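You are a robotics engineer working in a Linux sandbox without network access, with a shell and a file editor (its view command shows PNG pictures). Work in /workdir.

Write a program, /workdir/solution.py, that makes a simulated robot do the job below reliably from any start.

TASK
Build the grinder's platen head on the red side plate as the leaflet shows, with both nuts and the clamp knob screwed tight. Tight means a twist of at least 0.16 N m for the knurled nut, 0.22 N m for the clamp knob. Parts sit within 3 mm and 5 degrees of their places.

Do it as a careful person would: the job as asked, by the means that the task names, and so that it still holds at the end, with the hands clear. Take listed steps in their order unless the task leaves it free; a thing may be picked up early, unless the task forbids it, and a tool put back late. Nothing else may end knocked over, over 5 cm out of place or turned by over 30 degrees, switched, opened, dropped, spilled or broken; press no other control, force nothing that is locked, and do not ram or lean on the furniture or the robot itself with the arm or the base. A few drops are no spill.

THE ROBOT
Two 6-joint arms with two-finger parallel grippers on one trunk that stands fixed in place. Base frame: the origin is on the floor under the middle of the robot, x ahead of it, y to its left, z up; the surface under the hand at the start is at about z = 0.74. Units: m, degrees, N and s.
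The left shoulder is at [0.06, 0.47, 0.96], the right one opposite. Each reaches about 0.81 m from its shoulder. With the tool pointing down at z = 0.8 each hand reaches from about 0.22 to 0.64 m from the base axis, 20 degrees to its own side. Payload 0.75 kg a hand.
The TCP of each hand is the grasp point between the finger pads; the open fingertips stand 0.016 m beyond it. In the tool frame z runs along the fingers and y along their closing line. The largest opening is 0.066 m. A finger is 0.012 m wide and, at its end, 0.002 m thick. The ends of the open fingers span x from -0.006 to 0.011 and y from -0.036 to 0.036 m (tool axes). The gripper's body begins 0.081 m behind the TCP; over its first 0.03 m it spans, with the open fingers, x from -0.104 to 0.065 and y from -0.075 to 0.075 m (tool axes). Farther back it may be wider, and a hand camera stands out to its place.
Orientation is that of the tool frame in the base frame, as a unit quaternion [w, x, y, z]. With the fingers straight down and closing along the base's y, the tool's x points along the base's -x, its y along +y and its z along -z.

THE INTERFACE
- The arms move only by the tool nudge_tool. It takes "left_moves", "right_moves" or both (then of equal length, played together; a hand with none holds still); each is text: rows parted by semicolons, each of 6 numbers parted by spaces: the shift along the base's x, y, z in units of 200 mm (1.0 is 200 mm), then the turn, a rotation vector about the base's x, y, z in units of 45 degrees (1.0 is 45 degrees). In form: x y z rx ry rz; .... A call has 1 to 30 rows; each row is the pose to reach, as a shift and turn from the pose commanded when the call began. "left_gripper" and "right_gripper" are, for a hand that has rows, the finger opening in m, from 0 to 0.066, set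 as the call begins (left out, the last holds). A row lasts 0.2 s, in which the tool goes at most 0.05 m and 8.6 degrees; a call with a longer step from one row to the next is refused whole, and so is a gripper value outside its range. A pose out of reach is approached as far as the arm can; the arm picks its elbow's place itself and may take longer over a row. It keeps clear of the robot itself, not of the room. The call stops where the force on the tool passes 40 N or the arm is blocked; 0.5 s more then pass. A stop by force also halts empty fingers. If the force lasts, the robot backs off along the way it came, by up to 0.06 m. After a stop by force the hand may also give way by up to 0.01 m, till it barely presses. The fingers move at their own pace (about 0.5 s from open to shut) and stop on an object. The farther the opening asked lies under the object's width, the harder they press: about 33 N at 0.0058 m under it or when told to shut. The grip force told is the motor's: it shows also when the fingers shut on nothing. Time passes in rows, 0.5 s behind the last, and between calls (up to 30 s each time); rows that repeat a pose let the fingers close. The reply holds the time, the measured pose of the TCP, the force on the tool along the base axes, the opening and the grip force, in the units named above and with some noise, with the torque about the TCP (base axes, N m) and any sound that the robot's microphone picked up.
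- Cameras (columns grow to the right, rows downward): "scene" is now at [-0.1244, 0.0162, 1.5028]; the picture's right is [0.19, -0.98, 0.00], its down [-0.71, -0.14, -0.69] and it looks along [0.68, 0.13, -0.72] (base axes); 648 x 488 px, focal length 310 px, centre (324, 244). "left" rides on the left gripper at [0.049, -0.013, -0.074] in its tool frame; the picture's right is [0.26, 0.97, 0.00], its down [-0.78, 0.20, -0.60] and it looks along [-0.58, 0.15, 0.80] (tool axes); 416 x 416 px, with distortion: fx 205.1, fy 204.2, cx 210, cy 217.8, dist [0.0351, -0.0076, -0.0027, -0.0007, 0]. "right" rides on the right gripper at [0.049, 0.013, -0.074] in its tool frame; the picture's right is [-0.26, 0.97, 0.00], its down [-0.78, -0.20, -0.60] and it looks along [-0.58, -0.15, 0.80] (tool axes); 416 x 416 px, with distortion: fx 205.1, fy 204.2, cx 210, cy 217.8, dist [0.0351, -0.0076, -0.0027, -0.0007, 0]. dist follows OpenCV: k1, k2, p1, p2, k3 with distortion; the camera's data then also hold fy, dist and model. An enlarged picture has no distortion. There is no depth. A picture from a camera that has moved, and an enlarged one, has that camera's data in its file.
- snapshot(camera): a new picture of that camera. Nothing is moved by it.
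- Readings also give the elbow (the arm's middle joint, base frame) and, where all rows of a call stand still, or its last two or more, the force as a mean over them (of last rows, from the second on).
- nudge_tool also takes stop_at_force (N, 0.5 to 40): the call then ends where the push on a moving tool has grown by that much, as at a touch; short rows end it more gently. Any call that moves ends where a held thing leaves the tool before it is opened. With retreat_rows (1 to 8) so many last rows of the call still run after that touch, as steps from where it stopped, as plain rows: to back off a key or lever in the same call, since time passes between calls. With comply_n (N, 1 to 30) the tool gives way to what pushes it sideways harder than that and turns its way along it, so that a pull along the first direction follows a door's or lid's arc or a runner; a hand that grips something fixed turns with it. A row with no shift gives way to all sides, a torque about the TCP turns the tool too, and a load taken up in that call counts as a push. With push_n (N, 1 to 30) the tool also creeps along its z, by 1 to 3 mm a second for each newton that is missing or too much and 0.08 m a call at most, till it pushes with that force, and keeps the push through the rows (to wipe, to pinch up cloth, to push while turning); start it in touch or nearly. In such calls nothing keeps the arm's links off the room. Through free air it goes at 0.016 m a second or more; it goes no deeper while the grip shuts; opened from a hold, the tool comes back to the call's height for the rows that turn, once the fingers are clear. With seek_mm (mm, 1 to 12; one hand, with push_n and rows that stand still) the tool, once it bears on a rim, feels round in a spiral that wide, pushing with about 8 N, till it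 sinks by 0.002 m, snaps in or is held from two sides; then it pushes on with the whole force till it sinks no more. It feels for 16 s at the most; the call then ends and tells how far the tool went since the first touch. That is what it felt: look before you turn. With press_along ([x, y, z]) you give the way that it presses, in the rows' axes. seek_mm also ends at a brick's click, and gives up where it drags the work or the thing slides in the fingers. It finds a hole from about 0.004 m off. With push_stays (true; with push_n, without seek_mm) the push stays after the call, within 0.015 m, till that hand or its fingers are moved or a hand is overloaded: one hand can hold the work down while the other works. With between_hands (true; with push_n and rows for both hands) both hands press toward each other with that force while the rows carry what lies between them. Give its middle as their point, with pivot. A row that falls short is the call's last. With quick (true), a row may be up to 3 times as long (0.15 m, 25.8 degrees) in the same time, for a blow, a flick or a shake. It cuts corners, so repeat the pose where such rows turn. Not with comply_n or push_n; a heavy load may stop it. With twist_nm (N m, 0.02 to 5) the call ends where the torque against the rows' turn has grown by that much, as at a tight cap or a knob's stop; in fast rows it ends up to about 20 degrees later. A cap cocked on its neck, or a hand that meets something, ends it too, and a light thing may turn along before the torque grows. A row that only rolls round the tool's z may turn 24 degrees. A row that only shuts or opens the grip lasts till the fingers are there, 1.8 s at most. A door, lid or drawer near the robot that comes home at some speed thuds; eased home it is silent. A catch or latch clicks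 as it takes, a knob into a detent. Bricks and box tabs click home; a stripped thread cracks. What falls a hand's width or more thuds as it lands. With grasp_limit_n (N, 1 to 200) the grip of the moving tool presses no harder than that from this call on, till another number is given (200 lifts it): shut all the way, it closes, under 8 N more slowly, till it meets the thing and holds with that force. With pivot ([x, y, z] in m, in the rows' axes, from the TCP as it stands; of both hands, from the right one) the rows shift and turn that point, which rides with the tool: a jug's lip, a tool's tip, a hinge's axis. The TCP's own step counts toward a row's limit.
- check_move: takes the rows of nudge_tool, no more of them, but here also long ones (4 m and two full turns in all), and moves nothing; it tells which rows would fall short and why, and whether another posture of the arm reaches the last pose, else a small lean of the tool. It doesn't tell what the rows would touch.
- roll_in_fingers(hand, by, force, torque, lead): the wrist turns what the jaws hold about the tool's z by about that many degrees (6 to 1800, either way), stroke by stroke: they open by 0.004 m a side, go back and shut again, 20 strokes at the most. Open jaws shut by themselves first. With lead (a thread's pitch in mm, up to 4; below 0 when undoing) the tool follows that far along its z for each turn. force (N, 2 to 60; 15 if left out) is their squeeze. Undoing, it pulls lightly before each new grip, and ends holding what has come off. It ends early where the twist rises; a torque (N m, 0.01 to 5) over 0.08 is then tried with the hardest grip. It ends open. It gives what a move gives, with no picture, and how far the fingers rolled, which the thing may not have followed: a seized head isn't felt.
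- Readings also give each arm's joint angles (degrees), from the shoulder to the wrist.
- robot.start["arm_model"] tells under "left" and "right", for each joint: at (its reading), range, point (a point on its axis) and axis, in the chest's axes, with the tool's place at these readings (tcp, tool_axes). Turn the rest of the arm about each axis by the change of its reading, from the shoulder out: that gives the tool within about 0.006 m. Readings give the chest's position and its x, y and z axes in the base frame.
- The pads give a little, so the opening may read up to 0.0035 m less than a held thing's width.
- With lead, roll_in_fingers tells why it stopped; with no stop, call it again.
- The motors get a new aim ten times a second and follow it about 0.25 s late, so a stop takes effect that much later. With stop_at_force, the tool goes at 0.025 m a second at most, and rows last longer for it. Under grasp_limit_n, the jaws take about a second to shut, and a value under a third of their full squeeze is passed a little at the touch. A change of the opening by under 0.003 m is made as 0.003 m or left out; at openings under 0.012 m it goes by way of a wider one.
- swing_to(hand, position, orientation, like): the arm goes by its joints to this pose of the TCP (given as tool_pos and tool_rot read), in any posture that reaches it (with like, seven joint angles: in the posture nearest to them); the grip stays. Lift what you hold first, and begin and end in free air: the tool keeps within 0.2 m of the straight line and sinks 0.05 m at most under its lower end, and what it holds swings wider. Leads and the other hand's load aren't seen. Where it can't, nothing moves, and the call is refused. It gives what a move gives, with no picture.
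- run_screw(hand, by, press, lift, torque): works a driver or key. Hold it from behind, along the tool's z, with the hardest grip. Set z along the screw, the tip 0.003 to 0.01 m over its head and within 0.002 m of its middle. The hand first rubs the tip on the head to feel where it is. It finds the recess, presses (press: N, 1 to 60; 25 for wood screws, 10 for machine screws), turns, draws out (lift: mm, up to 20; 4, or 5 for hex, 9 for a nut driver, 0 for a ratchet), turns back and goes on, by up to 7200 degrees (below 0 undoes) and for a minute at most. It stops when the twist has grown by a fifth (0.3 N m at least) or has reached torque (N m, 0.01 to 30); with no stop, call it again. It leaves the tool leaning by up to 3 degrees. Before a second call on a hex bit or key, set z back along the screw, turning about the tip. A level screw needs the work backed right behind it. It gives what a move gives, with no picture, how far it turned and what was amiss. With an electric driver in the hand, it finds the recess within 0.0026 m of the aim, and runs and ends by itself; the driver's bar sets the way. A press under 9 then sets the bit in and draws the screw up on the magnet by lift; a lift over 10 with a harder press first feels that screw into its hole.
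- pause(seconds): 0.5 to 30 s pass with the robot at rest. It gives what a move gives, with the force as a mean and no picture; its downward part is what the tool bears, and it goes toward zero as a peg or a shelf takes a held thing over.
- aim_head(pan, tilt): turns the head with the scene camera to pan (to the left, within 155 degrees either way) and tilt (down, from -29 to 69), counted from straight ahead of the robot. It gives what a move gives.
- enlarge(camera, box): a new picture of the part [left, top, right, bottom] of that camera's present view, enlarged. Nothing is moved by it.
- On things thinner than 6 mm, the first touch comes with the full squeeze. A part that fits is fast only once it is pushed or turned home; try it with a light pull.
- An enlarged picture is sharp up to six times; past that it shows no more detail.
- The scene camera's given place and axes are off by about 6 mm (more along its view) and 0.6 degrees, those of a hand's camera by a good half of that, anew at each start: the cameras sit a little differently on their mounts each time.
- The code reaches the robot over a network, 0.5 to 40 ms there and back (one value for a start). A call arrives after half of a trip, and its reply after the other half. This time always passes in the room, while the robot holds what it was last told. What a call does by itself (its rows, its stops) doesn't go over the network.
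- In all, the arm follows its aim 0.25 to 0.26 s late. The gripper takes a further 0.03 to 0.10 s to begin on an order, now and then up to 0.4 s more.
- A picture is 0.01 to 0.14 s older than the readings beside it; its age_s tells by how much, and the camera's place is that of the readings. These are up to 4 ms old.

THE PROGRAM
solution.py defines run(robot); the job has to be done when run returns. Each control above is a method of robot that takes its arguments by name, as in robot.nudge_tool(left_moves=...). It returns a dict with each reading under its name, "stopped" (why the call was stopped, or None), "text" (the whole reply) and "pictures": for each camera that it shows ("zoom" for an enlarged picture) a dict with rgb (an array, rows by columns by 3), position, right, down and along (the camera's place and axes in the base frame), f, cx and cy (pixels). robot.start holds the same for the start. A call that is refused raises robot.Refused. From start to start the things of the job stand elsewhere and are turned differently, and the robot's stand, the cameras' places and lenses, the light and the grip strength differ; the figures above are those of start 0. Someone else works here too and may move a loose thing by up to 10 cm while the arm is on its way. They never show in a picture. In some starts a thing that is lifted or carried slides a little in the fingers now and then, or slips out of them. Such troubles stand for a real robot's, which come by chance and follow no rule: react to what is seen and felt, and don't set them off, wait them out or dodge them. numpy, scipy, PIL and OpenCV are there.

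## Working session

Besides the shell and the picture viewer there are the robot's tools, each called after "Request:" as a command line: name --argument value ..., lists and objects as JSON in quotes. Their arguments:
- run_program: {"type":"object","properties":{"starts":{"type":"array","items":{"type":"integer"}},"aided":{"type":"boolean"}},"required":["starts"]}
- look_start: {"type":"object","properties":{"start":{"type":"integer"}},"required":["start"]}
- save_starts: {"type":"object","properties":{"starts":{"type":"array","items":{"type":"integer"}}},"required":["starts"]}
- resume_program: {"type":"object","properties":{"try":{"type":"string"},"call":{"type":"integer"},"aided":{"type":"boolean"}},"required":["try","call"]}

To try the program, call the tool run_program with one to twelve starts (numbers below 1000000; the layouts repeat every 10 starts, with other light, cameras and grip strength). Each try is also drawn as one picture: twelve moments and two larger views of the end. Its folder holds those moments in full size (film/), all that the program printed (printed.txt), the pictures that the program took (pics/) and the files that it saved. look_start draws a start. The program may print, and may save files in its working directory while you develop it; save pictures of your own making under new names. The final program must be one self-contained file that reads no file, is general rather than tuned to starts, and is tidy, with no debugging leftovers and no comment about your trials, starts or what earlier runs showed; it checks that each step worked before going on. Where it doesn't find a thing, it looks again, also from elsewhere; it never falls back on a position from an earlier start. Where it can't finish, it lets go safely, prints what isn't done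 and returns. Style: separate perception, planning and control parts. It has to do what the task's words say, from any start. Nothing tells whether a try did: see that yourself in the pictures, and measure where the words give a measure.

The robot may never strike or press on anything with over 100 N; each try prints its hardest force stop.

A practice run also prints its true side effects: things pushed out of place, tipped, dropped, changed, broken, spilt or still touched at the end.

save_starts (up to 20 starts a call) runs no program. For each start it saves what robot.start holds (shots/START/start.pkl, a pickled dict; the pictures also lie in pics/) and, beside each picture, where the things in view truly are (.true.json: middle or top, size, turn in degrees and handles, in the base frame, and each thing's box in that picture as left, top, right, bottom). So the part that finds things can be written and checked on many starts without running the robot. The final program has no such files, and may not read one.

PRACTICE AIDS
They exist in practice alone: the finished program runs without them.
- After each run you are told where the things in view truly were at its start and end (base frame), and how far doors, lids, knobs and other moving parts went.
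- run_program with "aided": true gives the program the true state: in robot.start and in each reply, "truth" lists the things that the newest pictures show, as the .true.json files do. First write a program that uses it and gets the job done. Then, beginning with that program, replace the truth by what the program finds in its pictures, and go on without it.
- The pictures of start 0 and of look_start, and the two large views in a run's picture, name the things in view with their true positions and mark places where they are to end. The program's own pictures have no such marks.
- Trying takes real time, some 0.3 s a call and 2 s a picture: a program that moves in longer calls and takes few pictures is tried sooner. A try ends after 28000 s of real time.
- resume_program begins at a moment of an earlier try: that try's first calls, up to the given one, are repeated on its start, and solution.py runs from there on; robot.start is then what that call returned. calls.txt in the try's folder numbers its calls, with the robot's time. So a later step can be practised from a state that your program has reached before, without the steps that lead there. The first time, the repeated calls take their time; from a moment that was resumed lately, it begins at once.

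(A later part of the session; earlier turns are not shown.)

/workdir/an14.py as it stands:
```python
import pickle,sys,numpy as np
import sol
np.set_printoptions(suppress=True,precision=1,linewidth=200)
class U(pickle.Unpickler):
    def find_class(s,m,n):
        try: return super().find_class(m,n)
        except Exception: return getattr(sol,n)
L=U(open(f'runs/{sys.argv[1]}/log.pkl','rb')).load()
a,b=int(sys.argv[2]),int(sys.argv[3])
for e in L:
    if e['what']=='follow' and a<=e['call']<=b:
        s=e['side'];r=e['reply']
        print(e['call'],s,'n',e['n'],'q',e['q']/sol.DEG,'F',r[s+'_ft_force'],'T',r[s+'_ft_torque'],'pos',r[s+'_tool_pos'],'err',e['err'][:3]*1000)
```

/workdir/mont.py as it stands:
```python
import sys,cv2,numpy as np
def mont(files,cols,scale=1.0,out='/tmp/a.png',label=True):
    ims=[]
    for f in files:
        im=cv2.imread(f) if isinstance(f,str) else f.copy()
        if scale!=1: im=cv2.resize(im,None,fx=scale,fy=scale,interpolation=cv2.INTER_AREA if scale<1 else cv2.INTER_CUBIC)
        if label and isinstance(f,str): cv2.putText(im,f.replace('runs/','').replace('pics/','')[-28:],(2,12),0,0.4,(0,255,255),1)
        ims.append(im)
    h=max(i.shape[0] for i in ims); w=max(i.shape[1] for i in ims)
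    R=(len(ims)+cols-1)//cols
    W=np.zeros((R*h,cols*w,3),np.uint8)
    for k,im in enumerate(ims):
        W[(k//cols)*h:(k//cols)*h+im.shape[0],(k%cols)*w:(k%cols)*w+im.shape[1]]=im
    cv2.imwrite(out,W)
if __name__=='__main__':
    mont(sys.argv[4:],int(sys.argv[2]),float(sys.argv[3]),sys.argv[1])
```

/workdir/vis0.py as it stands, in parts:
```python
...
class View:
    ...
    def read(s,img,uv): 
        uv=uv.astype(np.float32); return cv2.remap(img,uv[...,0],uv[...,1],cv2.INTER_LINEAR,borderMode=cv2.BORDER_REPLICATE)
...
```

Request:
run_program --starts '[512,513,514,515,516,517,518,519,520,521,522,524]' --aided false

```text
start 512: the program ran to its end; ended at 2242 s after 1264 calls; force stops 0; side effects: none; picture: runs/033_start512/film.png
truly, at the start (base frame, m): short spacer middle [0.483, 0.183, 0.763], turned -98.0 degrees; sealed bearing middle [0.5, 0.306, 0.762], turned -98.0 degrees; distance sleeve middle [0.438, -0.114, 0.775], turned -58.0 degrees; rubber tyred wheel middle [0.499, -0.318, 0.764], turned -96.0 degrees; sealed bearing middle [0.561, 0.298, 0.762], turned -98.0 degrees; thrust washer middle [0.622, 0.29, 0.759], turned -98.0 degrees; short spacer middle [0.544, 0.175, 0.763], turned -98.0 degrees; sealed bearing middle [0.491, 0.245, 0.762], turned -98.0 degrees; distance sleeve middle [0.471, -0.167, 0.775], turned -58.0 degrees; blue idler wheel middle [0.611, -0.374, 0.764], turned -60.0 degrees; sealed bearing middle [0.553, 0.237, 0.762], turned -98.0 degrees; thrust washer middle [0.614, 0.228, 0.759], turned -98.0 degrees; flat platen middle [0.616, -0.199, 0.772], turned -87.0 degrees; knurled nut middle [0.385, -0.147, 0.764], turned -58.0 degrees; knurled nut middle [0.418, -0.2, 0.764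], turned -58.0 degrees; clamp knob middle [0.606, 0.167, 0.795], turned -98.0 degrees
truly, at the end (base frame, m): short spacer middle [0.49, 0.09, 0.802], turned -111.0 degrees; distance sleeve middle [0.49, 0.09, 0.836], turned -30.0 degrees; rubber tyred wheel middle [0.49, 0.09, 0.836], turned 13.0 degrees; thrust washer middle [0.49, -0.09, 0.867], turned -152.0 degrees; short spacer middle [0.49, -0.09, 0.802], turned 75.0 degrees; sealed bearing middle [0.49, -0.09, 0.813], turned 165.0 degrees; blue idler wheel middle [0.491, -0.09, 0.836], turned -77.0 degrees; sealed bearing middle [0.49, 0.09, 0.859], turned -100.0 degrees; thrust washer middle [0.49, 0.09, 0.867], turned -79.0 degrees; flat platen middle [0.494, 0.0, 0.828], turned -90.0 degrees; knurled nut middle [0.49, 0.09, 0.877], turned 7.0 degrees; knurled nut middle [0.49, -0.09, 0.877], turned -7.0 degrees; clamp knob middle [0.504, 0.0, 0.842], turned -113.0 degrees
The platen head is built.

start 513: the program ran to its end; ended at 2170 s after 1200 calls; force stops 0; side effects: none; picture: runs/033_start513/film.png
truly, at the start (base frame, m): short spacer middle [0.437, 0.353, 0.763], turned -126.0 degrees; sealed bearing middle [0.51, 0.454, 0.762], turned -126.0 degrees; distance sleeve middle [0.532, -0.072, 0.775], turned -118.0 degrees; rubber tyred wheel middle [0.414, -0.253, 0.764], turned -57.0 degrees; sealed bearing middle [0.56, 0.418, 0.762], turned -126.0 degrees; thrust washer middle [0.61, 0.381, 0.759], turned -126.0 degrees; short spacer middle [0.487, 0.317, 0.763], turned -126.0 degrees; sealed bearing middle [0.474, 0.404, 0.762], turned -126.0 degrees; distance sleeve middle [0.504, -0.127, 0.775], turned -118.0 degrees; blue idler wheel middle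 [0.658, -0.241, 0.764], turned -77.0 degrees; sealed bearing middle [0.524, 0.367, 0.762], turned -126.0 degrees; thrust washer middle [0.574, 0.331, 0.759], turned -126.0 degrees; flat platen middle [0.628, -0.129, 0.772], turned -97.0 degrees; knurled nut middle [0.478, -0.043, 0.764], turned -118.0 degrees; knurled nut middle [0.449, -0.098, 0.764], turned -118.0 degrees; clamp knob middle [0.538, 0.281, 0.795], turned -126.0 degrees
truly, at the end (base frame, m): short spacer middle [0.49, 0.01, 0.802], turned 178.0 degrees; rubber tyred wheel middle [0.491, 0.19, 0.836], turned 12.0 degrees; thrust washer middle [0.49, 0.19, 0.867], turned -99.0 degrees; short spacer middle [0.49, 0.19, 0.802], turned -138.0 degrees; sealed bearing middle [0.49, 0.19, 0.813], turned -147.0 degrees; blue idler wheel middle [0.491, 0.01, 0.836], turned -28.0 degrees; thrust washer middle [0.49, 0.01, 0.867], turned -118.0 degrees; flat platen middle [0.494, 0.099, 0.828], turned -89.0 degrees; knurled nut middle [0.49, 0.01, 0.877], turned -87.0 degrees; knurled nut middle [0.49, 0.19, 0.877], turned -59.0 degrees; clamp knob middle [0.504, 0.1, 0.842], turned -73.0 degrees; bearing board middle [0.523, 0.367, 0.755], turned -126.0 degrees
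The platen head is built.

start 514: the program ran to its end; ended at 2038 s after 1160 calls; force stops 0; side effects: none; picture: runs/033_start514/film.png
truly, at the start (base frame, m): short spacer middle [0.374, 0.353, 0.763], turned -119.0 degrees; sealed bearing middle [0.434, 0.462, 0.762], turned -119.0 degrees; distance sleeve middle [0.476, -0.078, 0.775], turned -107.0 degrees; rubber tyred wheel middle [0.613, -0.274, 0.764], turned -116.0 degrees; sealed bearing middle [0.488, 0.432, 0.762], turned -119.0 degrees; thrust washer middle [0.542, 0.402, 0.759], turned -119.0 degrees; short spacer middle [0.428, 0.323, 0.763], turned -119.0 degrees; sealed bearing middle [0.404, 0.408, 0.762], turned -119.0 degrees; distance sleeve middle [0.458, -0.137, 0.775], turned -107.0 degrees; blue idler wheel middle [0.575, -0.178, 0.764], turned -100.0 degrees; sealed bearing middle [0.458, 0.378, 0.762], turned -119.0 degrees; thrust washer middle [0.512, 0.348, 0.759], turned -119.0 degrees; flat platen middle [0.679, -0.15, 0.772], turned -111.0 degrees; knurled nut middle [0.417, -0.059, 0.764], turned -107.0 degrees; knurled nut middle [0.399, -0.118, 0.764], turned -107.0 degrees; clamp knob middle [0.482, 0.293, 0.795], turned -119.0 degrees
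truly, at the end (base frame, m): short spacer middle [0.49, 0.01, 0.802], turned -175.0 degrees; sealed bearing middle [0.49, 0.19, 0.813], turned -146.0 degrees; distance sleeve middle [0.49, 0.01, 0.836], turned -78.0 degrees; rubber tyred wheel middle [0.49, 0.189, 0.836], turned -58.0 degrees; sealed bearing middle [0.49, 0.01, 0.813], turned -145.0 degrees; thrust washer middle [0.49, 0.01, 0.867], turned -155.0 degrees; short spacer middle [0.49, 0.19, 0.802], turned -131.0 degrees; sealed bearing middle [0.49, 0.19, 0.859], turned -139.0 degrees; distance sleeve middle [0.49, 0.19, 0.836], turned -109.0 degrees; blue idler wheel middle [0.49, 0.01, 0.836], turned -61.0 degrees; sealed bearing middle [0.49, 0.01, 0.859], turned -178.0 degrees; thrust washer middle [0.49, 0.19, 0.867], turned -169.0 degrees; flat platen middle [0.494, 0.1, 0.828], turned -90.0 degrees; knurled nut middle [0.49, 0.19, 0.877], turned -38.0 degrees; knurled nut middle [0.49, 0.01, 0.877], turned -46.0 degrees; clamp knob middle [0.504, 0.1, 0.842], turned -116.0 degrees
The platen head is built.

start 515: the program ran to its end; ended at 2367 s after 1313 calls; force stops 0; side effects: none; picture: runs/033_start515/film.png
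truly, at the start (base frame, m): short spacer middle [0.473, 0.218, 0.763], turned -73.0 degrees; sealed bearing middle [0.437, 0.336, 0.762], turned -73.0 degrees; distance sleeve middle [0.576, -0.195, 0.775], turned -120.0 degrees; rubber tyred wheel middle [0.342, -0.33, 0.764], turned -124.0 degrees; sealed bearing middle [0.496, 0.354, 0.762], turned -73.0 degrees; short spacer middle [0.533, 0.236, 0.763], turned -73.0 degrees; sealed bearing middle [0.455, 0.277, 0.762], turned -73.0 degrees; distance sleeve middle [0.545, -0.248, 0.775], turned -120.0 degrees; blue idler wheel middle [0.562, -0.344, 0.764], turned -59.0 degrees; sealed bearing middle [0.514, 0.295, 0.762], turned -73.0 degrees; thrust washer middle [0.574, 0.313, 0.759], turned -73.0 degrees; flat platen middle [0.706, -0.24, 0.772], turned -79.0 degrees; knurled nut middle [0.522, -0.164, 0.764], turned -120.0 degrees; knurled nut middle [0.491, -0.217, 0.764], turned -120.0 degrees; clamp knob middle [0.592, 0.254, 0.795], turned -73.0 degrees; sleeve board middle [0.534, -0.206, 0.754], turned -120.0 degrees
truly, at the end (base frame, m): short spacer middle [0.49, 0.09, 0.802], turned -85.0 degrees; rubber tyred wheel middle [0.49, 0.089, 0.836], turned -64.0 degrees; short spacer middle [0.49, -0.09, 0.802], turned 158.0 degrees; sealed bearing middle [0.49, -0.09, 0.859], turned -106.0 degrees; blue idler wheel middle [0.491, -0.09, 0.836], turned -76.0 degrees; sealed bearing middle [0.49, 0.09, 0.813], turned -95.0 degrees; thrust washer middle [0.49, -0.09, 0.867], turned -72.0 degrees; flat platen middle [0.493, 0.0, 0.828], turned -90.0 degrees; knurled nut middle [0.49, -0.09, 0.877], turned -90.0 degrees; knurled nut middle [0.49, 0.09, 0.877], turned 7.0 degrees; clamp knob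 middle [0.504, 0.0, 0.842], turned -91.0 degrees
The platen head is built.

start 516: the program ran to its end; ended at 2029 s after 1162 calls; force stops 0; side effects: none; picture: runs/033_start516/film.png
truly, at the start (base frame, m): short spacer middle [0.459, 0.346, 0.763], turned -117.0 degrees; sealed bearing middle [0.516, 0.456, 0.762], turned -117.0 degrees; distance sleeve middle [0.47, -0.067, 0.775], turned -105.0 degrees; rubber tyred wheel middle [0.518, -0.302, 0.764], turned -92.0 degrees; sealed bearing middle [0.571, 0.427, 0.762], turned -117.0 degrees; thrust washer middle [0.626, 0.399, 0.759], turned -117.0 degrees; short spacer middle [0.514, 0.317, 0.763], turned -117.0 degrees; sealed bearing middle [0.487, 0.401, 0.762], turned -117.0 degrees; distance sleeve middle [0.454, -0.127, 0.775], turned -105.0 degrees; blue idler wheel middle [0.626, -0.263, 0.764], turned -109.0 degrees; sealed bearing middle [0.542, 0.372, 0.762], turned -117.0 degrees; thrust washer middle [0.597, 0.344, 0.759], turned -117.0 degrees; flat platen middle [0.613, -0.08, 0.772], turned -87.0 degrees; knurled nut middle [0.41, -0.051, 0.764], turned -105.0 degrees; knurled nut middle [0.394, -0.111, 0.764], turned -105.0 degrees; clamp knob middle [0.569, 0.289, 0.795], turned -117.0 degrees
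truly, at the end (base frame, m): short spacer middle [0.49, 0.19, 0.802], turned -131.0 degrees; distance sleeve middle [0.49, 0.19, 0.836], turned -96.0 degrees; rubber tyred wheel middle [0.49, 0.19, 0.836], turned -34.0 degrees; sealed bearing middle [0.49, 0.01, 0.859], turned 168.0 degrees; thrust washer middle [0.49, 0.19, 0.867], turned -90.0 degrees; short spacer middle [0.49, 0.01, 0.802], turned -144.0 degrees; sealed bearing middle [0.49, 0.19, 0.813], turned -139.0 degrees; distance sleeve middle [0.49, 0.01, 0.836], turned -108.0 degrees; blue idler wheel middle [0.49, 0.01, 0.836], turned -60.0 degrees; sealed bearing middle [0.49, 0.01, 0.813], turned -153.0 degrees; thrust washer middle [0.49, 0.01, 0.867], turned -121.0 degrees; flat platen middle [0.494, 0.1, 0.828], turned -90.0 degrees; knurled nut middle [0.49, 0.19, 0.877], turned -37.0 degrees; knurled nut middle [0.49, 0.01, 0.877], turned -51.0 degrees; clamp knob middle [0.504, 0.1, 0.842], turned -134.0 degrees; bearing board middle [0.541, 0.372, 0.755], turned -118.0 degrees
The platen head is built.

start 517: the program ran to its end; ended at 1961 s after 1121 calls; force stops 0; side effects: none; picture: runs/033_start517/film.png
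truly, at the start (base frame, m): short spacer middle [0.399, 0.28, 0.763], turned -74.0 degrees; sealed bearing middle [0.365, 0.399, 0.762], turned -74.0 degrees; distance sleeve middle [0.494, -0.029, 0.775], turned -71.0 degrees; rubber tyred wheel middle [0.476, -0.215, 0.764], turned -102.0 degrees; sealed bearing middle [0.424, 0.417, 0.762], turned -74.0 degrees; thrust washer middle [0.484, 0.434, 0.759], turned -74.0 degrees; short spacer middle [0.459, 0.298, 0.763], turned -74.0 degrees; sealed bearing middle [0.382, 0.34, 0.762], turned -74.0 degrees; distance sleeve middle [0.515, -0.088, 0.775], turned -71.0 degrees; blue idler wheel middle [0.567, -0.211, 0.764], turned -101.0 degrees; sealed bearing middle [0.442, 0.357, 0.762], turned -74.0 degrees; thrust washer middle [0.501, 0.375, 0.759], turned -74.0 degrees; flat platen middle [0.637, -0.076, 0.772], turned -103.0 degrees; knurled nut middle [0.436, -0.05, 0.764], turned -71.0 degrees; knurled nut middle [0.456, -0.108, 0.764], turned -71.0 degrees; clamp knob middle [0.518, 0.315, 0.795], turned -74.0 degrees
truly, at the end (base frame, m): short spacer middle [0.49, 0.19, 0.802], turned -87.0 degrees; sealed bearing middle [0.49, 0.01, 0.859], turned -92.0 degrees; distance sleeve middle [0.49, 0.01, 0.836], turned -113.0 degrees; rubber tyred wheel middle [0.49, 0.19, 0.836], turned -42.0 degrees; sealed bearing middle [0.49, 0.19, 0.813], turned -97.0 degrees; thrust washer middle [0.49, 0.19, 0.867], turned -108.0 degrees; short spacer middle [0.49, 0.01, 0.802], turned -71.0 degrees; sealed bearing middle [0.49, 0.19, 0.859], turned -87.0 degrees; distance sleeve middle [0.49, 0.19, 0.836], turned 106.0 degrees; blue idler wheel middle [0.49, 0.01, 0.836], turned -82.0 degrees; sealed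 bearing middle [0.49, 0.01, 0.813], turned -131.0 degrees; thrust washer middle [0.49, 0.01, 0.867], turned -92.0 degrees; flat platen middle [0.494, 0.099, 0.828], turned -90.0 degrees; knurled nut middle [0.49, 0.19, 0.877], turned -14.0 degrees; knurled nut middle [0.49, 0.01, 0.877], turned -8.0 degrees; clamp knob middle [0.504, 0.1, 0.842], turned -73.0 degrees
The platen head is built.

start 518: the program ran to its end; ended at 1992 s after 1151 calls; force stops 0; side effects: none; picture: runs/033_start518/film.png
truly, at the start (base frame, m): short spacer middle [0.467, 0.255, 0.763], turned -81.0 degrees; sealed bearing middle [0.447, 0.377, 0.762], turned -81.0 degrees; distance sleeve middle [0.469, -0.053, 0.775], turned -79.0 degrees; rubber tyred wheel middle [0.491, -0.253, 0.764], turned -79.0 degrees; sealed bearing middle [0.508, 0.387, 0.762], turned -81.0 degrees; thrust washer middle [0.569, 0.397, 0.759], turned -81.0 degrees; short spacer middle [0.528, 0.264, 0.763], turned -81.0 degrees; sealed bearing middle [0.457, 0.316, 0.762], turned -81.0 degrees; distance sleeve middle [0.481, -0.113, 0.775], turned -79.0 degrees; blue idler wheel middle [0.638, -0.213, 0.764], turned -89.0 degrees; sealed bearing middle [0.518, 0.326, 0.762], turned -81.0 degrees; thrust washer middle [0.579, 0.335, 0.759], turned -81.0 degrees; flat platen middle [0.628, -0.078, 0.772], turned -99.0 degrees; knurled nut middle [0.408, -0.064, 0.764], turned -79.0 degrees; knurled nut middle [0.42, -0.125, 0.764], turned -79.0 degrees; clamp knob middle [0.589, 0.274, 0.795], turned -81.0 degrees
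truly, at the end (base frame, m): short spacer middle [0.49, 0.19, 0.802], turned -82.0 degrees; rubber tyred wheel middle [0.49, 0.189, 0.836], turned -19.0 degrees; thrust washer middle [0.49, 0.01, 0.867], turned -137.0 degrees; short spacer middle [0.49, 0.01, 0.802], turned -89.0 degrees; sealed bearing middle [0.49, 0.19, 0.813], turned -93.0 degrees; blue idler wheel middle [0.491, 0.01, 0.836], turned -42.0 degrees; sealed bearing middle [0.49, 0.01, 0.813], turned -89.0 degrees; thrust washer middle [0.49, 0.19, 0.867], turned -50.0 degrees; flat platen middle [0.493, 0.099, 0.828], turned -90.0 degrees; knurled nut middle [0.49, 0.19, 0.877], turned -1.0 degrees; knurled nut middle [0.49, 0.01, 0.877], turned -25.0 degrees; clamp knob middle [0.504, 0.1, 0.842], turned -102.0 degrees; bearing board middle [0.518, 0.326, 0.755], turned -81.0 degrees
The platen head is built.

start 519: the program ran to its end; ended at 2051 s after 1163 calls; force stops 0; side effects: none; picture: runs/033_start519/film.png
truly, at the start (base frame, m): short spacer middle [0.483, 0.274, 0.763], turned -88.0 degrees; sealed bearing middle [0.478, 0.398, 0.762], turned -88.0 degrees; distance sleeve middle [0.49, -0.103, 0.775], turned -120.0 degrees; rubber tyred wheel middle [0.489, -0.298, 0.764], turned -96.0 degrees; sealed bearing middle [0.54, 0.4, 0.762], turned -88.0 degrees; thrust washer middle [0.602, 0.403, 0.759], turned -88.0 degrees; short spacer middle [0.545, 0.276, 0.763], turned -88.0 degrees; sealed bearing middle [0.481, 0.336, 0.762], turned -88.0 degrees; distance sleeve middle [0.459, -0.156, 0.775], turned -120.0 degrees; blue idler wheel middle [0.656, -0.266, 0.764], turned -92.0 degrees; sealed bearing middle [0.543, 0.338, 0.762], turned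 -88.0 degrees; thrust washer middle [0.605, 0.341, 0.759], turned -88.0 degrees; flat platen middle [0.643, -0.094, 0.772], turned -113.0 degrees; knurled nut middle [0.437, -0.071, 0.764], turned -120.0 degrees; knurled nut middle [0.405, -0.125, 0.764], turned -120.0 degrees; clamp knob middle [0.607, 0.279, 0.795], turned -88.0 degrees
truly, at the end (base frame, m): short spacer middle [0.49, 0.19, 0.802], turned -90.0 degrees; sealed bearing middle [0.49, 0.19, 0.813], turned -111.0 degrees; rubber tyred wheel middle [0.491, 0.19, 0.836], turned -29.0 degrees; sealed bearing middle [0.49, 0.01, 0.813], turned -124.0 degrees; thrust washer middle [0.49, 0.01, 0.867], turned -134.0 degrees; short spacer middle [0.49, 0.01, 0.802], turned -116.0 degrees; sealed bearing middle [0.49, 0.19, 0.859], turned -102.0 degrees; blue idler wheel middle [0.49, 0.01, 0.836], turned -46.0 degrees; sealed bearing middle [0.49, 0.01, 0.859], turned -127.0 degrees; thrust washer middle [0.49, 0.19, 0.867], turned -58.0 degrees; flat platen middle [0.494, 0.099, 0.828], turned -90.0 degrees; knurled nut middle [0.49, 0.19, 0.877], turned -72.0 degrees; knurled nut middle [0.49, 0.01, 0.877], turned -66.0 degrees; clamp knob middle [0.504, 0.1, 0.842], turned -95.0 degrees
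The platen head is built.

start 520: the program ran to its end; ended at 1078 s after 672 calls; force stops 0; side effects: gh nut0 is still touched; picture: runs/033_start520/film.png
truly, at the start (base frame, m): short spacer middle [0.409, 0.233, 0.763], turned -96.0 degrees; sealed bearing middle [0.422, 0.357, 0.762], turned -96.0 degrees; distance sleeve middle [0.452, -0.095, 0.775], turned -93.0 degrees; rubber tyred wheel middle [0.382, -0.292, 0.764], turned -77.0 degrees; sealed bearing middle [0.484, 0.35, 0.762], turned -96.0 degrees; thrust washer middle [0.546, 0.344, 0.759], turned -96.0 degrees; short spacer middle [0.471, 0.227, 0.763], turned -96.0 degrees; sealed bearing middle [0.416, 0.295, 0.762], turned -96.0 degrees; distance sleeve middle [0.449, -0.157, 0.775], turned -93.0 degrees; blue idler wheel middle [0.639, -0.301, 0.764], turned -71.0 degrees; sealed bearing middle [0.478, 0.289, 0.762], turned -96.0 degrees; thrust washer middle [0.539, 0.282, 0.759], turned -96.0 degrees; flat platen middle [0.652, -0.174, 0.772], turned -96.0 degrees; knurled nut middle [0.391, -0.092, 0.764], turned -93.0 degrees; knurled nut middle [0.387, -0.154, 0.764], turned -93.0 degrees; clamp knob middle [0.533, 0.221, 0.795], turned -96.0 degrees
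truly, at the end (base frame, m): short spacer middle [0.49, -0.09, 0.802], turned 177.0 degrees; sealed bearing middle [0.49, 0.09, 0.813], turned -117.0 degrees; distance sleeve middle [0.49, -0.09, 0.836], turned -62.0 degrees; rubber tyred wheel middle [0.49, 0.09, 0.836], turned 20.0 degrees; sealed bearing middle [0.49, -0.09, 0.859], turned 169.0 degrees; thrust washer middle [0.49, 0.09, 0.867], turned -125.0 degrees; short spacer middle [0.49, 0.09, 0.802], turned -108.0 degrees; sealed bearing middle [0.49, 0.09, 0.859], turned -108.0 degrees; distance sleeve middle [0.49, 0.09, 0.836], turned 26.0 degrees; blue idler wheel middle [0.49, -0.09, 0.836], turned -90.0 degrees; sealed bearing middle [0.49, -0.09, 0.813], turned 167.0 degrees; thrust washer middle [0.49, -0.09, 0.867], turned -131.0 degrees; flat platen middle [0.652, -0.174, 0.772], turned -96.0 degrees; knurled nut middle [0.493, 0.082, 0.888], turned -82.0 degrees; knurled nut middle [0.387, -0.153, 0.764], turned -93.0 degrees; clamp knob middle [0.532, 0.221, 0.795], turned -96.0 degrees
Stopped: a pose is out of the left arm's reach.
Not done: the nut on the left axle.
Not done: the nut on the right axle.
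Not done: the platen on its pins.
Not done: the clamp knob on the stud.

start 521: the program ran to its end; ended at 2273 s after 1282 calls; force stops 0; side effects: none; picture: runs/033_start521/film.png
truly, at the start (base frame, m): short spacer middle [0.37, 0.104, 0.763], turned -67.0 degrees; sealed bearing middle [0.32, 0.218, 0.762], turned -67.0 degrees; distance sleeve middle [0.518, -0.158, 0.775], turned -110.0 degrees; rubber tyred wheel middle [0.498, -0.313, 0.764], turned -117.0 degrees; sealed bearing middle [0.377, 0.243, 0.762], turned -67.0 degrees; short spacer middle [0.427, 0.129, 0.763], turned -67.0 degrees; sealed bearing middle [0.345, 0.161, 0.762], turned -67.0 degrees; distance sleeve middle [0.497, -0.216, 0.775], turned -110.0 degrees; blue idler wheel middle [0.606, -0.333, 0.764], turned -127.0 degrees; sealed bearing middle [0.402, 0.186, 0.762], turned -67.0 degrees; thrust washer middle [0.459, 0.21, 0.759], turned -67.0 degrees; flat platen middle [0.657, -0.168, 0.772], turned -86.0 degrees; knurled nut middle [0.46, -0.136, 0.764], turned -110.0 degrees; knurled nut middle [0.439, -0.195, 0.764], turned -110.0 degrees; clamp knob middle [0.484, 0.154, 0.795], turned -67.0 degrees; bearing board middle [0.402, 0.186, 0.755], turned -67.0 degrees
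truly, at the end (base frame, m): short spacer middle [0.49, 0.089, 0.802], turned -57.0 degrees; sealed bearing middle [0.49, -0.09, 0.859], turned -134.0 degrees; rubber tyred wheel middle [0.49, 0.089, 0.836], turned 41.0 degrees; sealed bearing middle [0.49, 0.09, 0.859], turned -80.0 degrees; short spacer middle [0.49, -0.09, 0.802], turned -66.0 degrees; sealed bearing middle [0.49, -0.09, 0.813], turned -75.0 degrees; blue idler wheel middle [0.49, -0.09, 0.836], turned -146.0 degrees; sealed bearing middle [0.49, 0.09, 0.813], turned -70.0 degrees; thrust washer middle [0.49, 0.09, 0.867], turned -78.0 degrees; flat platen middle [0.493, 0.0, 0.828], turned -89.0 degrees; knurled nut middle [0.49, -0.09, 0.877], turned -59.0 degrees; knurled nut middle [0.49, 0.09, 0.877], turned 29.0 degrees; clamp knob middle [0.504, 0.0, 0.842], turned -88.0 degrees
The platen head is built.

start 522: the program ran to its end; ended at 2241 s after 1278 calls; force stops 0; side effects: none; picture: runs/033_start522/film.png
truly, at the start (base frame, m): short spacer middle [0.483, 0.184, 0.763], turned -98.0 degrees; sealed bearing middle [0.499, 0.306, 0.762], turned -98.0 degrees; distance sleeve middle [0.438, -0.114, 0.775], turned -58.0 degrees; rubber tyred wheel middle [0.499, -0.318, 0.764], turned -96.0 degrees; sealed bearing middle [0.561, 0.298, 0.762], turned -98.0 degrees; thrust washer middle [0.622, 0.29, 0.759], turned -98.0 degrees; short spacer middle [0.544, 0.175, 0.763], turned -98.0 degrees; sealed bearing middle [0.491, 0.245, 0.762], turned -98.0 degrees; distance sleeve middle [0.471, -0.167, 0.775], turned -58.0 degrees; blue idler wheel middle [0.611, -0.374, 0.764], turned -60.0 degrees; sealed bearing middle [0.553, 0.237, 0.762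], turned -98.0 degrees; thrust washer middle [0.614, 0.228, 0.759], turned -98.0 degrees; flat platen middle [0.616, -0.199, 0.772], turned -87.0 degrees; knurled nut middle [0.385, -0.147, 0.764], turned -58.0 degrees; knurled nut middle [0.418, -0.2, 0.764], turned -58.0 degrees; clamp knob middle [0.606, 0.167, 0.795], turned -98.0 degrees
truly, at the end (base frame, m): short spacer middle [0.49, -0.09, 0.802], turned 177.0 degrees; rubber tyred wheel middle [0.49, 0.09, 0.836], turned 13.0 degrees; sealed bearing middle [0.49, -0.09, 0.859], turned -164.0 degrees; thrust washer middle [0.49, -0.09, 0.867], turned -156.0 degrees; short spacer middle [0.49, 0.09, 0.802], turned -110.0 degrees; sealed bearing middle [0.49, -0.09, 0.813], turned 167.0 degrees; blue idler wheel middle [0.491, -0.091, 0.836], turned -74.0 degrees; sealed bearing middle [0.49, 0.09, 0.859], turned -108.0 degrees; thrust washer middle [0.49, 0.09, 0.867], turned -79.0 degrees; flat platen middle [0.493, 0.0, 0.828], turned -90.0 degrees; knurled nut middle [0.49, 0.09, 0.877], turned 21.0 degrees; knurled nut middle [0.49, -0.09, 0.877], turned -24.0 degrees; clamp knob middle [0.504, 0.0, 0.842], turned -106.0 degrees
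The platen head is built.

start 524: the program ran to its end; ended at 1948 s after 1124 calls; force stops 0; side effects: none; picture: runs/033_start524/film.png
truly, at the start (base frame, m): short spacer middle [0.374, 0.353, 0.763], turned -119.0 degrees; sealed bearing middle [0.434, 0.462, 0.762], turned -119.0 degrees; distance sleeve middle [0.476, -0.078, 0.775], turned -107.0 degrees; rubber tyred wheel middle [0.613, -0.274, 0.764], turned -116.0 degrees; sealed bearing middle [0.488, 0.432, 0.762], turned -119.0 degrees; thrust washer middle [0.542, 0.402, 0.759], turned -119.0 degrees; short spacer middle [0.428, 0.323, 0.763], turned -119.0 degrees; sealed bearing middle [0.404, 0.408, 0.762], turned -119.0 degrees; distance sleeve middle [0.458, -0.137, 0.775], turned -107.0 degrees; blue idler wheel middle [0.575, -0.178, 0.764], turned -100.0 degrees; sealed bearing middle [0.458, 0.378, 0.762], turned -119.0 degrees; thrust washer middle [0.512, 0.348, 0.759], turned -119.0 degrees; flat platen middle [0.679, -0.15, 0.772], turned -111.0 degrees; knurled nut middle [0.417, -0.059, 0.764], turned -107.0 degrees; knurled nut middle [0.399, -0.119, 0.764], turned -107.0 degrees; clamp knob middle [0.482, 0.293, 0.795], turned -119.0 degrees
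truly, at the end (base frame, m): short spacer middle [0.49, 0.19, 0.802], turned -132.0 degrees; sealed bearing middle [0.49, 0.19, 0.813], turned -152.0 degrees; distance sleeve middle [0.49, 0.19, 0.836], turned -140.0 degrees; rubber tyred wheel middle [0.49, 0.19, 0.836], turned -60.0 degrees; sealed bearing middle [0.49, 0.01, 0.813], turned 176.0 degrees; thrust washer middle [0.49, 0.01, 0.867], turned -135.0 degrees; short spacer middle [0.49, 0.01, 0.802], turned -116.0 degrees; sealed bearing middle [0.49, 0.19, 0.859], turned -141.0 degrees; distance sleeve middle [0.49, 0.01, 0.836], turned -109.0 degrees; blue idler wheel middle [0.49, 0.009, 0.836], turned -81.0 degrees; sealed bearing middle [0.49, 0.01, 0.859], turned -135.0 degrees; thrust washer middle [0.49, 0.19, 0.867], turned -171.0 degrees; flat platen middle [0.493, 0.099, 0.828], turned -89.0 degrees; knurled nut middle [0.49, 0.19, 0.877], turned -40.0 degrees; knurled nut middle [0.49, 0.01, 0.877], turned -54.0 degrees; clamp knob middle [0.504, 0.1, 0.842], turned -125.0 degrees
The platen head is built.
```

```bash
cd /workdir; tail -42 runs/033_start520/log.txt | cut -c1-230; grep "TROUBLE\|STOPPED\|RETRY" runs/033_*/log.txt | grep -v start520 | cut -c10-120
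```

```text
597   lower 13.20 [1.2 0.1 6.8] drift [ 2.0 -1.1  3.0] 28.70
599   lower 13.20 [-0.1 -0.2  5.2] drift [ 2.0 -1.1  3.0] 28.70
601   lower 13.20 [-1.0 -0.1  5.0] drift [ 2.0 -1.2  3.0] 28.70
603   lower 13.20 [-0.9  1.1  5.0] drift [ 1.7 -1.2  3.0] 28.70
605   lower 13.20 [0.2 0.5 5.1] drift [ 1.4 -0.9  3.0] 28.70
605  at entry [0.2 0.5 5.1]
606   lower 5.50 [ 1.5 -0.0 12.2] drift [ 1.4 -0.7  3.0] 28.70
608 TEXT left hand out of reach, approached as far as the arm can: row 3 (row 3: joint 6 at its end (1 is at the shoulder); short by 0.005 m and 5.0 degrees)
609 TEXT left hand out of reach, approached as far as the arm can: row 1 (row 1: joint 6 at its end (1 is at the shoulder); short by 0.002 m and 5.0 degrees)
609 TROUBLE a pose is out of the left arm's reach
610 TROUBLE a pose is out of the left arm's reach
611 TROUBLE a pose is out of the left arm's reach
612 TROUBLE a pose is out of the left arm's reach
613 TROUBLE a pose is out of the left arm's reach
614 TROUBLE a pose is out of the left arm's reach
615 TROUBLE a pose is out of the left arm's reach
616 TROUBLE a pose is out of the left arm's reach
617 TROUBLE a pose is out of the left arm's reach
618 TROUBLE a pose is out of the left arm's reach
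619 TROUBLE a pose is out of the left arm's reach
620 TROUBLE a pose is out of the left arm's reach
621 TROUBLE a pose is out of the left arm's reach
622 TROUBLE a pose is out of the left arm's reach
623 TROUBLE a pose is out of the left arm's reach
624 TROUBLE a pose is out of the left arm's reach
625 TROUBLE a pose is out of the left arm's reach
626 TROUBLE a pose is out of the left arm's reach
627 TROUBLE a pose is out of the left arm's reach
628 TROUBLE a pose is out of the left arm's reach
629 TROUBLE a pose is out of the left arm's reach
630 TROUBLE a pose is out of the left arm's reach
631 TROUBLE a pose is out of the left arm's reach
632 TROUBLE a pose is out of the left arm's reach
633 TROUBLE a pose is out of the left arm's reach
634 TROUBLE a pose is out of the left arm's reach
635 TROUBLE a pose is out of the left arm's reach
636 TROUBLE a pose is out of the left arm's reach
637 TROUBLE a pose is out of the left arm's reach
638 TROUBLE a pose is out of the left arm's reach
639 TROUBLE a pose is out of the left arm's reach
640 TROUBLE a pose is out of the left arm's reach
640 END real 1047 s
start513/log.txt:262 TROUBLE a pose is out of the right arm's reach
start513/log.txt:988 STOPPED stopped in row 6 (left hand): the held thing left the tool; the commanded pose is 
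start513/log.txt:988 TROUBLE the left hand was stopped: stopped in row 6 (left hand): the held thing left the t
start514/log.txt:193 STOPPED stopped in row 8 (left hand): the held thing left the tool; the commanded pose is 
start514/log.txt:194 TROUBLE the sleeve is not held properly
start515/log.txt:441 TROUBLE the bearing is not seated
start515/log.txt:523 TROUBLE the bearing is not seated
start516/log.txt:306  RETRY
start518/log.txt:320  RETRY
start521/log.txt:313 TROUBLE the black wheel is not where it was
```

```bash
cd /workdir && awk '$1+0>=562 && $1+0<=597' runs/033_start520/log.txt | cut -c1-200; python3 an14.py 033_start520 578 609 | cut -c1-220; echo; awk '$1+0>=240 && $1+0<=275' runs/033_start513/log.txt | cut -c1-200
```

```text
562   lower 10.70 [0.7 0.5 0.9] drift [ 0.3  0.1 -0.0] 22.70
563  look washer 0.99 tint 1.00 [ 0.1  0.0 -0.1] [-0.1 -0.2 -0.0]
564   lower 4.60 [ 0.1 -0.2 -1.5] drift [ 0.3  0.1 -0.0] 22.70
565   lower -1.50 [1.1 0.4 2.6] drift [ 0.3  0.1 -0.0] 22.40
568  look washer 0.98 tint 1.00 [-0.2 -0.7  0.2] [-0.2  0.1  0.0]
568 CARRY nut left cost 10.67 tilt 22.00 22.00 from [377.0 -84.0 757.0] 0.00 to [475.7  98.2 869.5] 0.00 8.36 stroke 100.00
572  look nut 0.95 tint 1.00 [ 0.4 -1.3  1.1] [ 0.0 -0.0  0.0]
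574  look nut 0.95 tint 1.00 [-0.1 -0.4  0.2] [-0.0 -0.0  0.0]
580  at grasp [ 0.7 -0.1  0.1]
581  gripped 29.00 26.00 [ 0.8 -0.2  0.4]
583  look nut 0.98 tint 1.00 [0.5 0.2 0.2] [ 0.1 -0.2 -0.0]
586  fix 0.84 620 [-0.5  0.0 -0.6] [-0.2 -0.1 -0.2]
587  look nut 0.72 tint 0.80 [ 0.1  0.0 -0.2] [-0.0 -0.3  0.0]
588  look nut 0.85 tint 1.00 [-8.3  4.1 11.4] [-1.9 33.7 -0.9]
591   lower 13.20 [ 4.5 -1.2  9.5] drift [0.0 0.0 0.0] 29.00
593   lower 13.20 [ 2.1 -2.7 11.0] drift [ 1.3 -0.4  2.8] 29.00
595   lower 13.20 [ 1.1  0.1 10.2] drift [ 2.0 -1.2  3.0] 29.00
597   lower 13.20 [1.2 0.1 6.8] drift [ 2.0 -1.1  3.0] 28.70
578 left n 1 q [58.6 60.9 43.5  1.1 56.5  0.3] F [-2.0, 4.0, -1.0] T [0.12, 0.0, 0.01] pos [0.3945, -0.084, 0.7907] err [ 0.5  0.6 -0.2]
579 left n 2 q [58.6 62.1 44.1  1.1 54.7  0. ] F [-1.9, 4.4, -0.4] T [-0.02, -0.04, -0.03] pos [0.394, -0.084, 0.7758] err [ 0.1  0.6 -1.1]
580 left n 1 q [58.6 62.2 43.6  1.1 54.9  0.1] F [-2.7, 5.6, -0.2] T [-0.03, -0.07, 0.02] pos [0.3945, -0.0846, 0.777] err [ 0.7 -0.1  0.1]
582 left n 6 q [58.6 60.5 43.   1.1 57.8  0.1] F [1.3, -1.3, -3.5] T [-0.03, -0.07, 0.0] pos [0.3941, -0.0836, 0.7971] err [-0.8  1.3 -5.3]
584 left n 22 q [ 46.9  39.6  60.5 -19.1  70.2  62.4] F [6.0, -5.4, -0.8] T [0.1, 0.06, 0.0] pos [0.4928, 0.097, 0.9141] err [ 0.2 -0.9 -3.5]
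589 left n 12 q [ 55.4  35.9  82.7 -67.1  54.6 107.4] F [-1.5, 2.0, -1.6] T [-0.06, -0.03, -0.06] pos [0.5008, 0.0953, 0.914] err [0.4 0.6 1.2]
590 left n 1 q [ 55.4  36.   82.7 -67.5  54.3 107.8] F [2.8, -2.2, -0.5] T [0.04, 0.05, 0.03] pos [0.5014, 0.0942, 0.9129] err [ 0.9 -0.5  0.1]
591 left n 5 q [ 55.3  37.   82.9 -69.9  53.8 110.2] F [2.0, 0.1, 4.3] T [0.02, -0.11, 0.01] pos [0.5049, 0.0935, 0.9078] err [ 4.5 -1.2  9.5]
592 left n 1 q [ 55.6  36.2  83.  -67.8  54.5 108.2] F [1.5, -2.1, -0.9] T [0.02, 0.09, 0.0] pos [0.4998, 0.0942, 0.9108] err [ 0.7 -0.8  0.7]
593 left n 5 q [ 55.6  36.7  83.  -69.9  54.  110.3] F [-0.3, 0.2, 8.4] T [0.13, 0.04, 0.05] pos [0.5025, 0.0921, 0.9093] err [ 3.5 -3.  13.8]
594 left n 1 q [ 55.6  36.   83.2 -67.8  54.5 108.5] F [1.8, -4.0, -0.9] T [-0.02, 0.01, 0.01] pos [0.4991, 0.0952, 0.9113] err [ 0.6 -0.7  1.4]
595 left n 5 q [ 55.5  36.4  83.8 -69.9  53.9 110.4] F [0.0, 2.1, 9.2] T [0.06, 0.02, 0.02] pos [0.5016, 0.0948, 0.9086] err [ 3.1 -1.1 13.2]
596 left n 1 q [ 55.5  35.7  83.8 -67.9  54.4 108.3] F [-0.5, 0.2, -0.5] T [-0.04, 0.04, -0.07] pos [0.4988, 0.0973, 0.9113] err [0.3 1.6 1.3]
597 left n 5 q [ 55.4  36.6  84.  -70.1  53.5 110.6] F [0.9, 0.1, 6.6] T [0.12, 0.02, 0.05] pos [0.5018, 0.0948, 0.9053] err [ 3.2 -1.   9.8]
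598 left n 1 q [ 55.6  36.1  83.2 -67.9  54.5 108.5] F [2.2, -1.9, -1.0] T [0.05, 0.04, 0.06] pos [0.4996, 0.095, 0.9101] err [ 1.1 -0.7  0.2]
599 left n 5 q [ 55.6  36.9  83.6 -69.5  54.  110.5] F [-0.8, -0.4, 6.6] T [0.07, 0.09, 0.04] pos [0.5004, 0.0944, 0.9037] err [ 1.9 -1.3  8.2]
600 left n 1 q [ 55.6  35.8  83.7 -68.1  54.1 108.6] F [1.2, -1.1, -0.5] T [0.01, -0.01, 0.01] pos [0.4986, 0.0951, 0.9107] err [ 0.  -0.8  0.8]
601 left n 5 q [ 55.6  36.6  84.1 -69.7  53.6 110.7] F [-0.3, -0.5, 7.3] T [0.07, 0.06, 0.04] pos [0.4996, 0.0946, 0.9035] err [ 1.  -1.3  8. ]
602 left n 1 q [ 55.5  35.7  83.9 -67.9  54.2 108.3] F [-0.5, 1.3, -0.7] T [-0.01, 0.04, -0.03] pos [0.4981, 0.097, 0.9099] err [-0.8  1.2 -0.1]
603 left n 5 q [ 55.6  36.6  84.3 -70.   53.8 110.6] F [-3.8, 3.0, 7.6] T [0.03, 0.11, -0.09] pos [0.4997, 0.0957, 0.9036] err [ 0.8 -0.1  8. ]
604 left n 1 q [ 55.5  35.8  83.8 -67.8  54.1 108.3] F [0.0, 0.7, -0.3] T [-0.02, 0.05, 0.01] pos [0.4984, 0.0963, 0.9092] err [-0.8  0.8 -0.8]
605 left n 5 q [ 55.6  36.8  83.8 -69.7  53.9 110.4] F [-1.3, 0.6, 5.7] T [0.1, 0.09, 0.08] pos [0.5007, 0.0951, 0.9036] err [ 1.6 -0.4  8.1]
606 left n 3 q [ 55.6  37.1  83.8 -70.9  53.9 111.6] F [-2.9, 1.4, 11.0] T [0.17, 0.1, 0.06] pos [0.5019, 0.0946, 0.903] err [ 2.9 -0.8 15.2]
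607 left n 6 q [  46.4   27.6  101.2 -104.5   18.9  121.7] F [4.6, -5.1, 2.7] T [0.04, -0.05, 0.05] pos [0.5076, 0.091, 0.9046] err [ 4.  -0.8 13.2]
608 left n 6 q [  41.7   26.6  103.  -168.9    9.5  175.9] F [4.0, -4.7, 1.1] T [-0.09, -0.06, -0.01] pos [0.5053, 0.0814, 0.9094] err [ 8.3 -1.1 14.1]
609 left n 6 q [  41.7   26.6  103.  -169.7    9.2  175.8] F [2.4, -2.9, 2.0] T [-0.06, -0.1, 0.0] pos [0.5046, 0.0812, 0.9092] err [15.4 -2.1 13.8]

240   lower 60.70 [-0.5 -0.3  1.0] drift [ 0.9  0.2 -0.6] 16.80
241   lower 56.70 [-0.2 -0.4  0.2] drift [ 0.9  0.2 -0.6] 16.80
242  look sleeve 0.92 tint 1.00 [0.1 0.1 0.0] [ 0.2 -0.2 -0.0]
243   lower 47.00 [-0.3 -0.3  0.1] drift [ 0.9  0.2 -0.6] 16.80
244   lower 37.30 [-0.3 -0.1  0.1] drift [ 0.9  0.2 -0.6] 16.80
245   lower 27.60 [-0.2 -0.1  0.3] drift [ 0.9  0.2 -0.6] 16.80
246   lower 17.90 [-0.5 -0.1  0.4] drift [ 0.9  0.2 -0.6] 16.80
247   lower 8.20 [-0.3  0.1  0.7] drift [ 0.9  0.2 -0.6] 16.80
248   lower -1.50 [ 0.1 -0.1  1.2] drift [ 0.9  0.2 -0.6] 16.80
251  look sleeve 0.80 tint 0.80 [-0.0 -0.1 -0.3] [-0.2 -0.3  0.0]
251 CARRY sleeve right cost 10.73 tilt 29.00 29.00 from [532.3 -67.1 757.0] 0.00 to [489.4  14.7 818.0] 0.00 48.90 stroke 0.00
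254  look sleeve 0.97 tint 1.00 [-1.1 -0.9  0.9] [0.0 0.0 0.0]
256  look sleeve 0.95 tint 1.00 [ 0.0  0.1 -0.2] [0.0 0.0 0.0]
258  at grasp [ 0.1 -0.3 -0.1]
259  gripped 16.60 32.50 [-0.3  0.2  0.1]
261  look sleeve 0.37 tint 1.00 [ 0.2  0.7 -2.6] [-0.4  0.2 -0.0]
262  look sleeve 0.56 tint 1.00 [ 2.1  1.7 -7.4] [ 4.7 -8.7 -0.4]
262 TROUBLE a pose is out of the right arm's reach
```

```bash
cd /workdir && python3 mont.py /tmp/a.jpg 6 0.6 runs/033_start520/v05{83,87,88}_part.jpg runs/033_start513/v02{56,61,62}_part.jpg; awk '$1+0>=262 && $1+0<=300' runs/033_start513/log.txt | cut -c1-160 | head -14; cat > an19.py <<'EOF'
# second looks in hand (swivel search)
import sys,glob,re
for f in sorted(sum((glob.glob('runs/%s_*/log.txt'%a) for a in sys.argv[1:]),[])):
    L=open(f).read().splitlines(); phase=0; prev=None
    for l in L:
        p=l.split()
        if len(p)<2: continue
        if p[1]=='CARRY': phase=0
        if p[1]=='gripped': phase=1
        if p[1]=='stroke': phase=0
        m=re.match(r'(\d+)\s+look (.*) ([\d.]+) tint ([\d.]+) \[(.*)\] \[(.*)\]',l)
        if m and phase:
            cur=(int(m[1]),m[2],float(m[3]),float(m[4]),[float(x) for x in m[5].split()],[float(x) for x in m[6].split()])
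            if prev and prev[0]==cur[0]-1 and prev[2]<.785:
                if cur[2]>prev[2]+.03: print(f[5:17],cur[0],cur[1],'%.2f/%.1f -> %.2f/%.1f'%(prev[2],prev[3],cur[2],cur[3]),cur[4],cur[5])
                prev=None
            else:
                if max(map(abs,cur[4]))>3 or max(map(abs,cur[5]))>5: print(f[5:17],'FIRST',cur)
                prev=cur
        elif p[1]!='truth': prev=None
EOF
python3 an19.py 024 028 029 032 033
```

```text
262  look sleeve 0.56 tint 1.00 [ 2.1  1.7 -7.4] [ 4.7 -8.7 -0.4]
262 TROUBLE a pose is out of the right arm's reach
278  hint 0.92 [539.4 -65.5 751.1] 0.00
280   close [(0.97, [533, -66, 776], 0), (0.73, [536, -66, 771], 0), (0.72, [536, -66, 771], 0)]
282   second [(0.96, [534, -67, 775], 0)]
282 CARRY sleeve right cost 11.64 tilt 29.00 29.00 from [534.1 -66.7 757.3] 0.00 to [489.4  14.7 818.0] 0.00 48.90 stroke 0.00
284  look sleeve 0.98 tint 1.00 [-0.1  0.1  0.2] [-0.0 -0.0  0.0]
286  look sleeve 0.98 tint 1.00 [-0.2  0.2  0.0] [-0.0  0.0  0.0]
288  at grasp [-0.6 -0.1 -0.0]
289  gripped 16.60 32.70 [-0.2 -0.6 -0.2]
291  look sleeve 0.91 tint 1.00 [-0.3 -0.6 -0.4] [-0.5 -0.1  0.0]
294  fix 0.97 775 [ 0.5  1.0 -1.0] [-0.0 -0.2 -0.1]
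295  look sleeve 0.90 tint 1.00 [-0.1 -0.1 -0.0] [ 0.0  0.1 -0.0]
298   lower 64.70 [0.6 0.5 0.6] drift [0.0 0.0 0.0] 16.60
024_start301 FIRST (317, 'black wheel', 0.97, 1.0, [-0.1, -0.3, -6.1], [-0.3, 0.1, -0.0])
024_start301 FIRST (336, 'black wheel', 0.96, 1.0, [-0.3, 0.1, -3.9], [0.1, 0.5, 0.0])
024_start306 930 clamp knob 0.51/1.0 -> 0.65/1.0 [0.2, 1.0, -5.4] [3.6, 3.3, 1.5]
024_start307 FIRST (381, 'washer', 0.75, 1.0, [-4.6, 1.1, 5.8], [-0.9, 2.0, -0.0])
024_start309 FIRST (130, 'bearing', 0.98, 1.0, [-0.8, 0.4, 0.2], [3.4, 6.7, -0.0])
028_start401 222 sleeve 0.75/1.0 -> 0.80/1.0 [-0.3, 1.1, -0.9] [-0.1, 1.1, -0.0]
028_start403 FIRST (601, 'nut', 0.91, 1.0, [-0.1, -0.1, -3.9], [-0.1, 0.1, 0.0])
028_start406 FIRST (503, 'nut', 0.95, 1.0, [-0.2, -0.0, -3.5], [0.2, 0.2, 0.0])
028_start407 FIRST (343, 'blue wheel', 0.94, 1.0, [-0.3, 0.0, -4.2], [0.2, 0.2, -0.0])
028_start407 FIRST (910, 'platen', 0.78, 1.0, [-0.2, -0.8, -6.3], [-0.9, 0.1, 0.3])
028_start409 FIRST (402, 'black wheel', 0.99, 1.0, [0.3, -0.3, -7.0], [-0.1, -0.2, 0.0])
028_start409 FIRST (1011, 'platen', 0.77, 1.0, [0.0, -0.4, -4.3], [-0.2, 0.0, 0.0])
029_start410 FIRST (650, 'bearing', 1.0, 1.0, [-0.2, 0.2, -3.8], [1.0, 1.3, 0.0])
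029_start410 FIRST (1516, 'clamp knob', 0.86, 1.0, [2.9, 3.1, -0.1], [0.7, -0.7, -0.4])
029_start412 FIRST (853, 'platen', 0.82, 1.0, [1.3, 0.9, -3.8], [1.1, -1.5, 0.0])
029_start412 904 clamp knob 0.77/0.8 -> 0.94/1.0 [-0.4, 1.1, -0.2] [-0.1, -0.1, -0.0]
029_start414 FIRST (582, 'bearing', 0.95, 1.0, [-0.9, 0.2, 3.1], [3.9, 2.4, -0.0])
029_start415 314 sleeve 0.70/1.0 -> 0.74/1.0 [1.5, 0.5, -3.1] [-1.3, 1.0, 0.0]
029_start417 312 sleeve 0.78/1.0 -> 0.82/1.0 [-0.0, 0.1, -0.2] [-0.2, -0.1, -0.0]
029_start417 327 sleeve 0.76/1.0 -> 0.81/1.0 [0.6, 0.8, 0.6] [0.1, -0.4, -0.0]
032_start500 FIRST (983, 'platen', 0.93, 1.0, [-1.3, -3.3, 4.0], [-0.2, -0.1, -0.3])
032_start503 FIRST (917, 'platen', 0.67, 1.0, [-0.3, -0.4, -5.1], [-0.7, 0.3, 0.3])
032_start503 918 platen 0.67/1.0 -> 0.74/1.0 [-0.3, -0.4, -5.1] [-0.6, 0.3, 0.2]
032_start503 FIRST (937, 'platen', 0.8, 0.8, [-0.4, 1.2, -9.4], [0.4, 0.0, 0.2])
032_start504 FIRST (507, 'nut', 0.96, 1.0, [-0.1, -0.1, -3.6], [-0.0, -0.1, 0.0])
032_start504 922 platen 0.64/0.7 -> 0.68/0.8 [-0.8, 2.4, 0.1] [1.4, -0.1, 1.1]
032_start505 FIRST (241, 'sleeve', 0.6, 1.0, [-1.5, -0.2, -6.7], [0.9, 0.2, -0.0])
032_start505 242 sleeve 0.60/1.0 -> 0.76/1.0 [-0.2, 0.1, -7.6] [1.1, -1.4, -0.0]
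032_start506 FIRST (256, 'black wheel', 0.95, 1.0, [-0.4, -1.0, -3.6], [-2.3, 1.0, 0.0])
032_start507 949 platen 0.65/0.7 -> 0.73/0.7 [0.1, -0.1, -0.1] [-0.0, -0.0, -0.1]
032_start510 260 sleeve 0.62/1.0 -> 0.66/1.0 [0.0, 0.1, -0.2] [0.1, 0.1, 0.0]
032_start510 FIRST (436, 'blue wheel', 0.99, 1.0, [-2.0, -2.2, -10.9], [-3.5, 3.4, -0.0])
032_start510 466 bearing 0.76/1.0 -> 0.84/1.0 [-0.7, -0.4, 0.5] [0.2, 0.6, -0.0]
033_start513 262 sleeve 0.37/1.0 -> 0.56/1.0 [2.1, 1.7, -7.4] [4.7, -8.7, -0.4]
033_start513 FIRST (969, 'platen', 0.89, 0.98, [-0.2, -0.7, -4.1], [-0.6, 0.4, -0.1])
033_start514 245 sleeve 0.72/1.0 -> 0.76/1.0 [0.3, -0.0, -1.1] [0.5, 1.0, 0.0]
033_start514 FIRST (516, 'nut', 0.95, 1.0, [-0.1, -0.1, -3.4], [-0.1, -0.1, -0.0])
033_start514 FIRST (923, 'platen', 0.85, 1.0, [0.1, -0.6, -6.2], [-0.3, -0.2, -0.0])
033_start515 FIRST (523, 'bearing', 0.86, 1.0, [-0.2, 0.3, 3.3], [2.2, 3.4, 0.0])
033_start516 FIRST (327, 'black wheel', 1.0, 1.0, [0.2, 0.3, -3.5], [-0.1, -0.4, 0.0])
033_start517 FIRST (322, 'black wheel', 1.0, 1.0, [-0.3, 0.5, -7.2], [-0.1, -0.2, -0.0])
033_start518 FIRST (340, 'black wheel', 1.0, 1.0, [0.3, -0.0, -4.2], [-0.1, -0.6, 0.0])
033_start520 588 nut 0.72/0.8 -> 0.85/1.0 [-8.3, 4.1, 11.4] [-1.9, 33.7, -0.9]
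033_start524 213 sleeve 0.78/1.0 -> 0.83/1.0 [-0.2, 0.4, 0.7] [-2.5, -3.4, 0.1]
```

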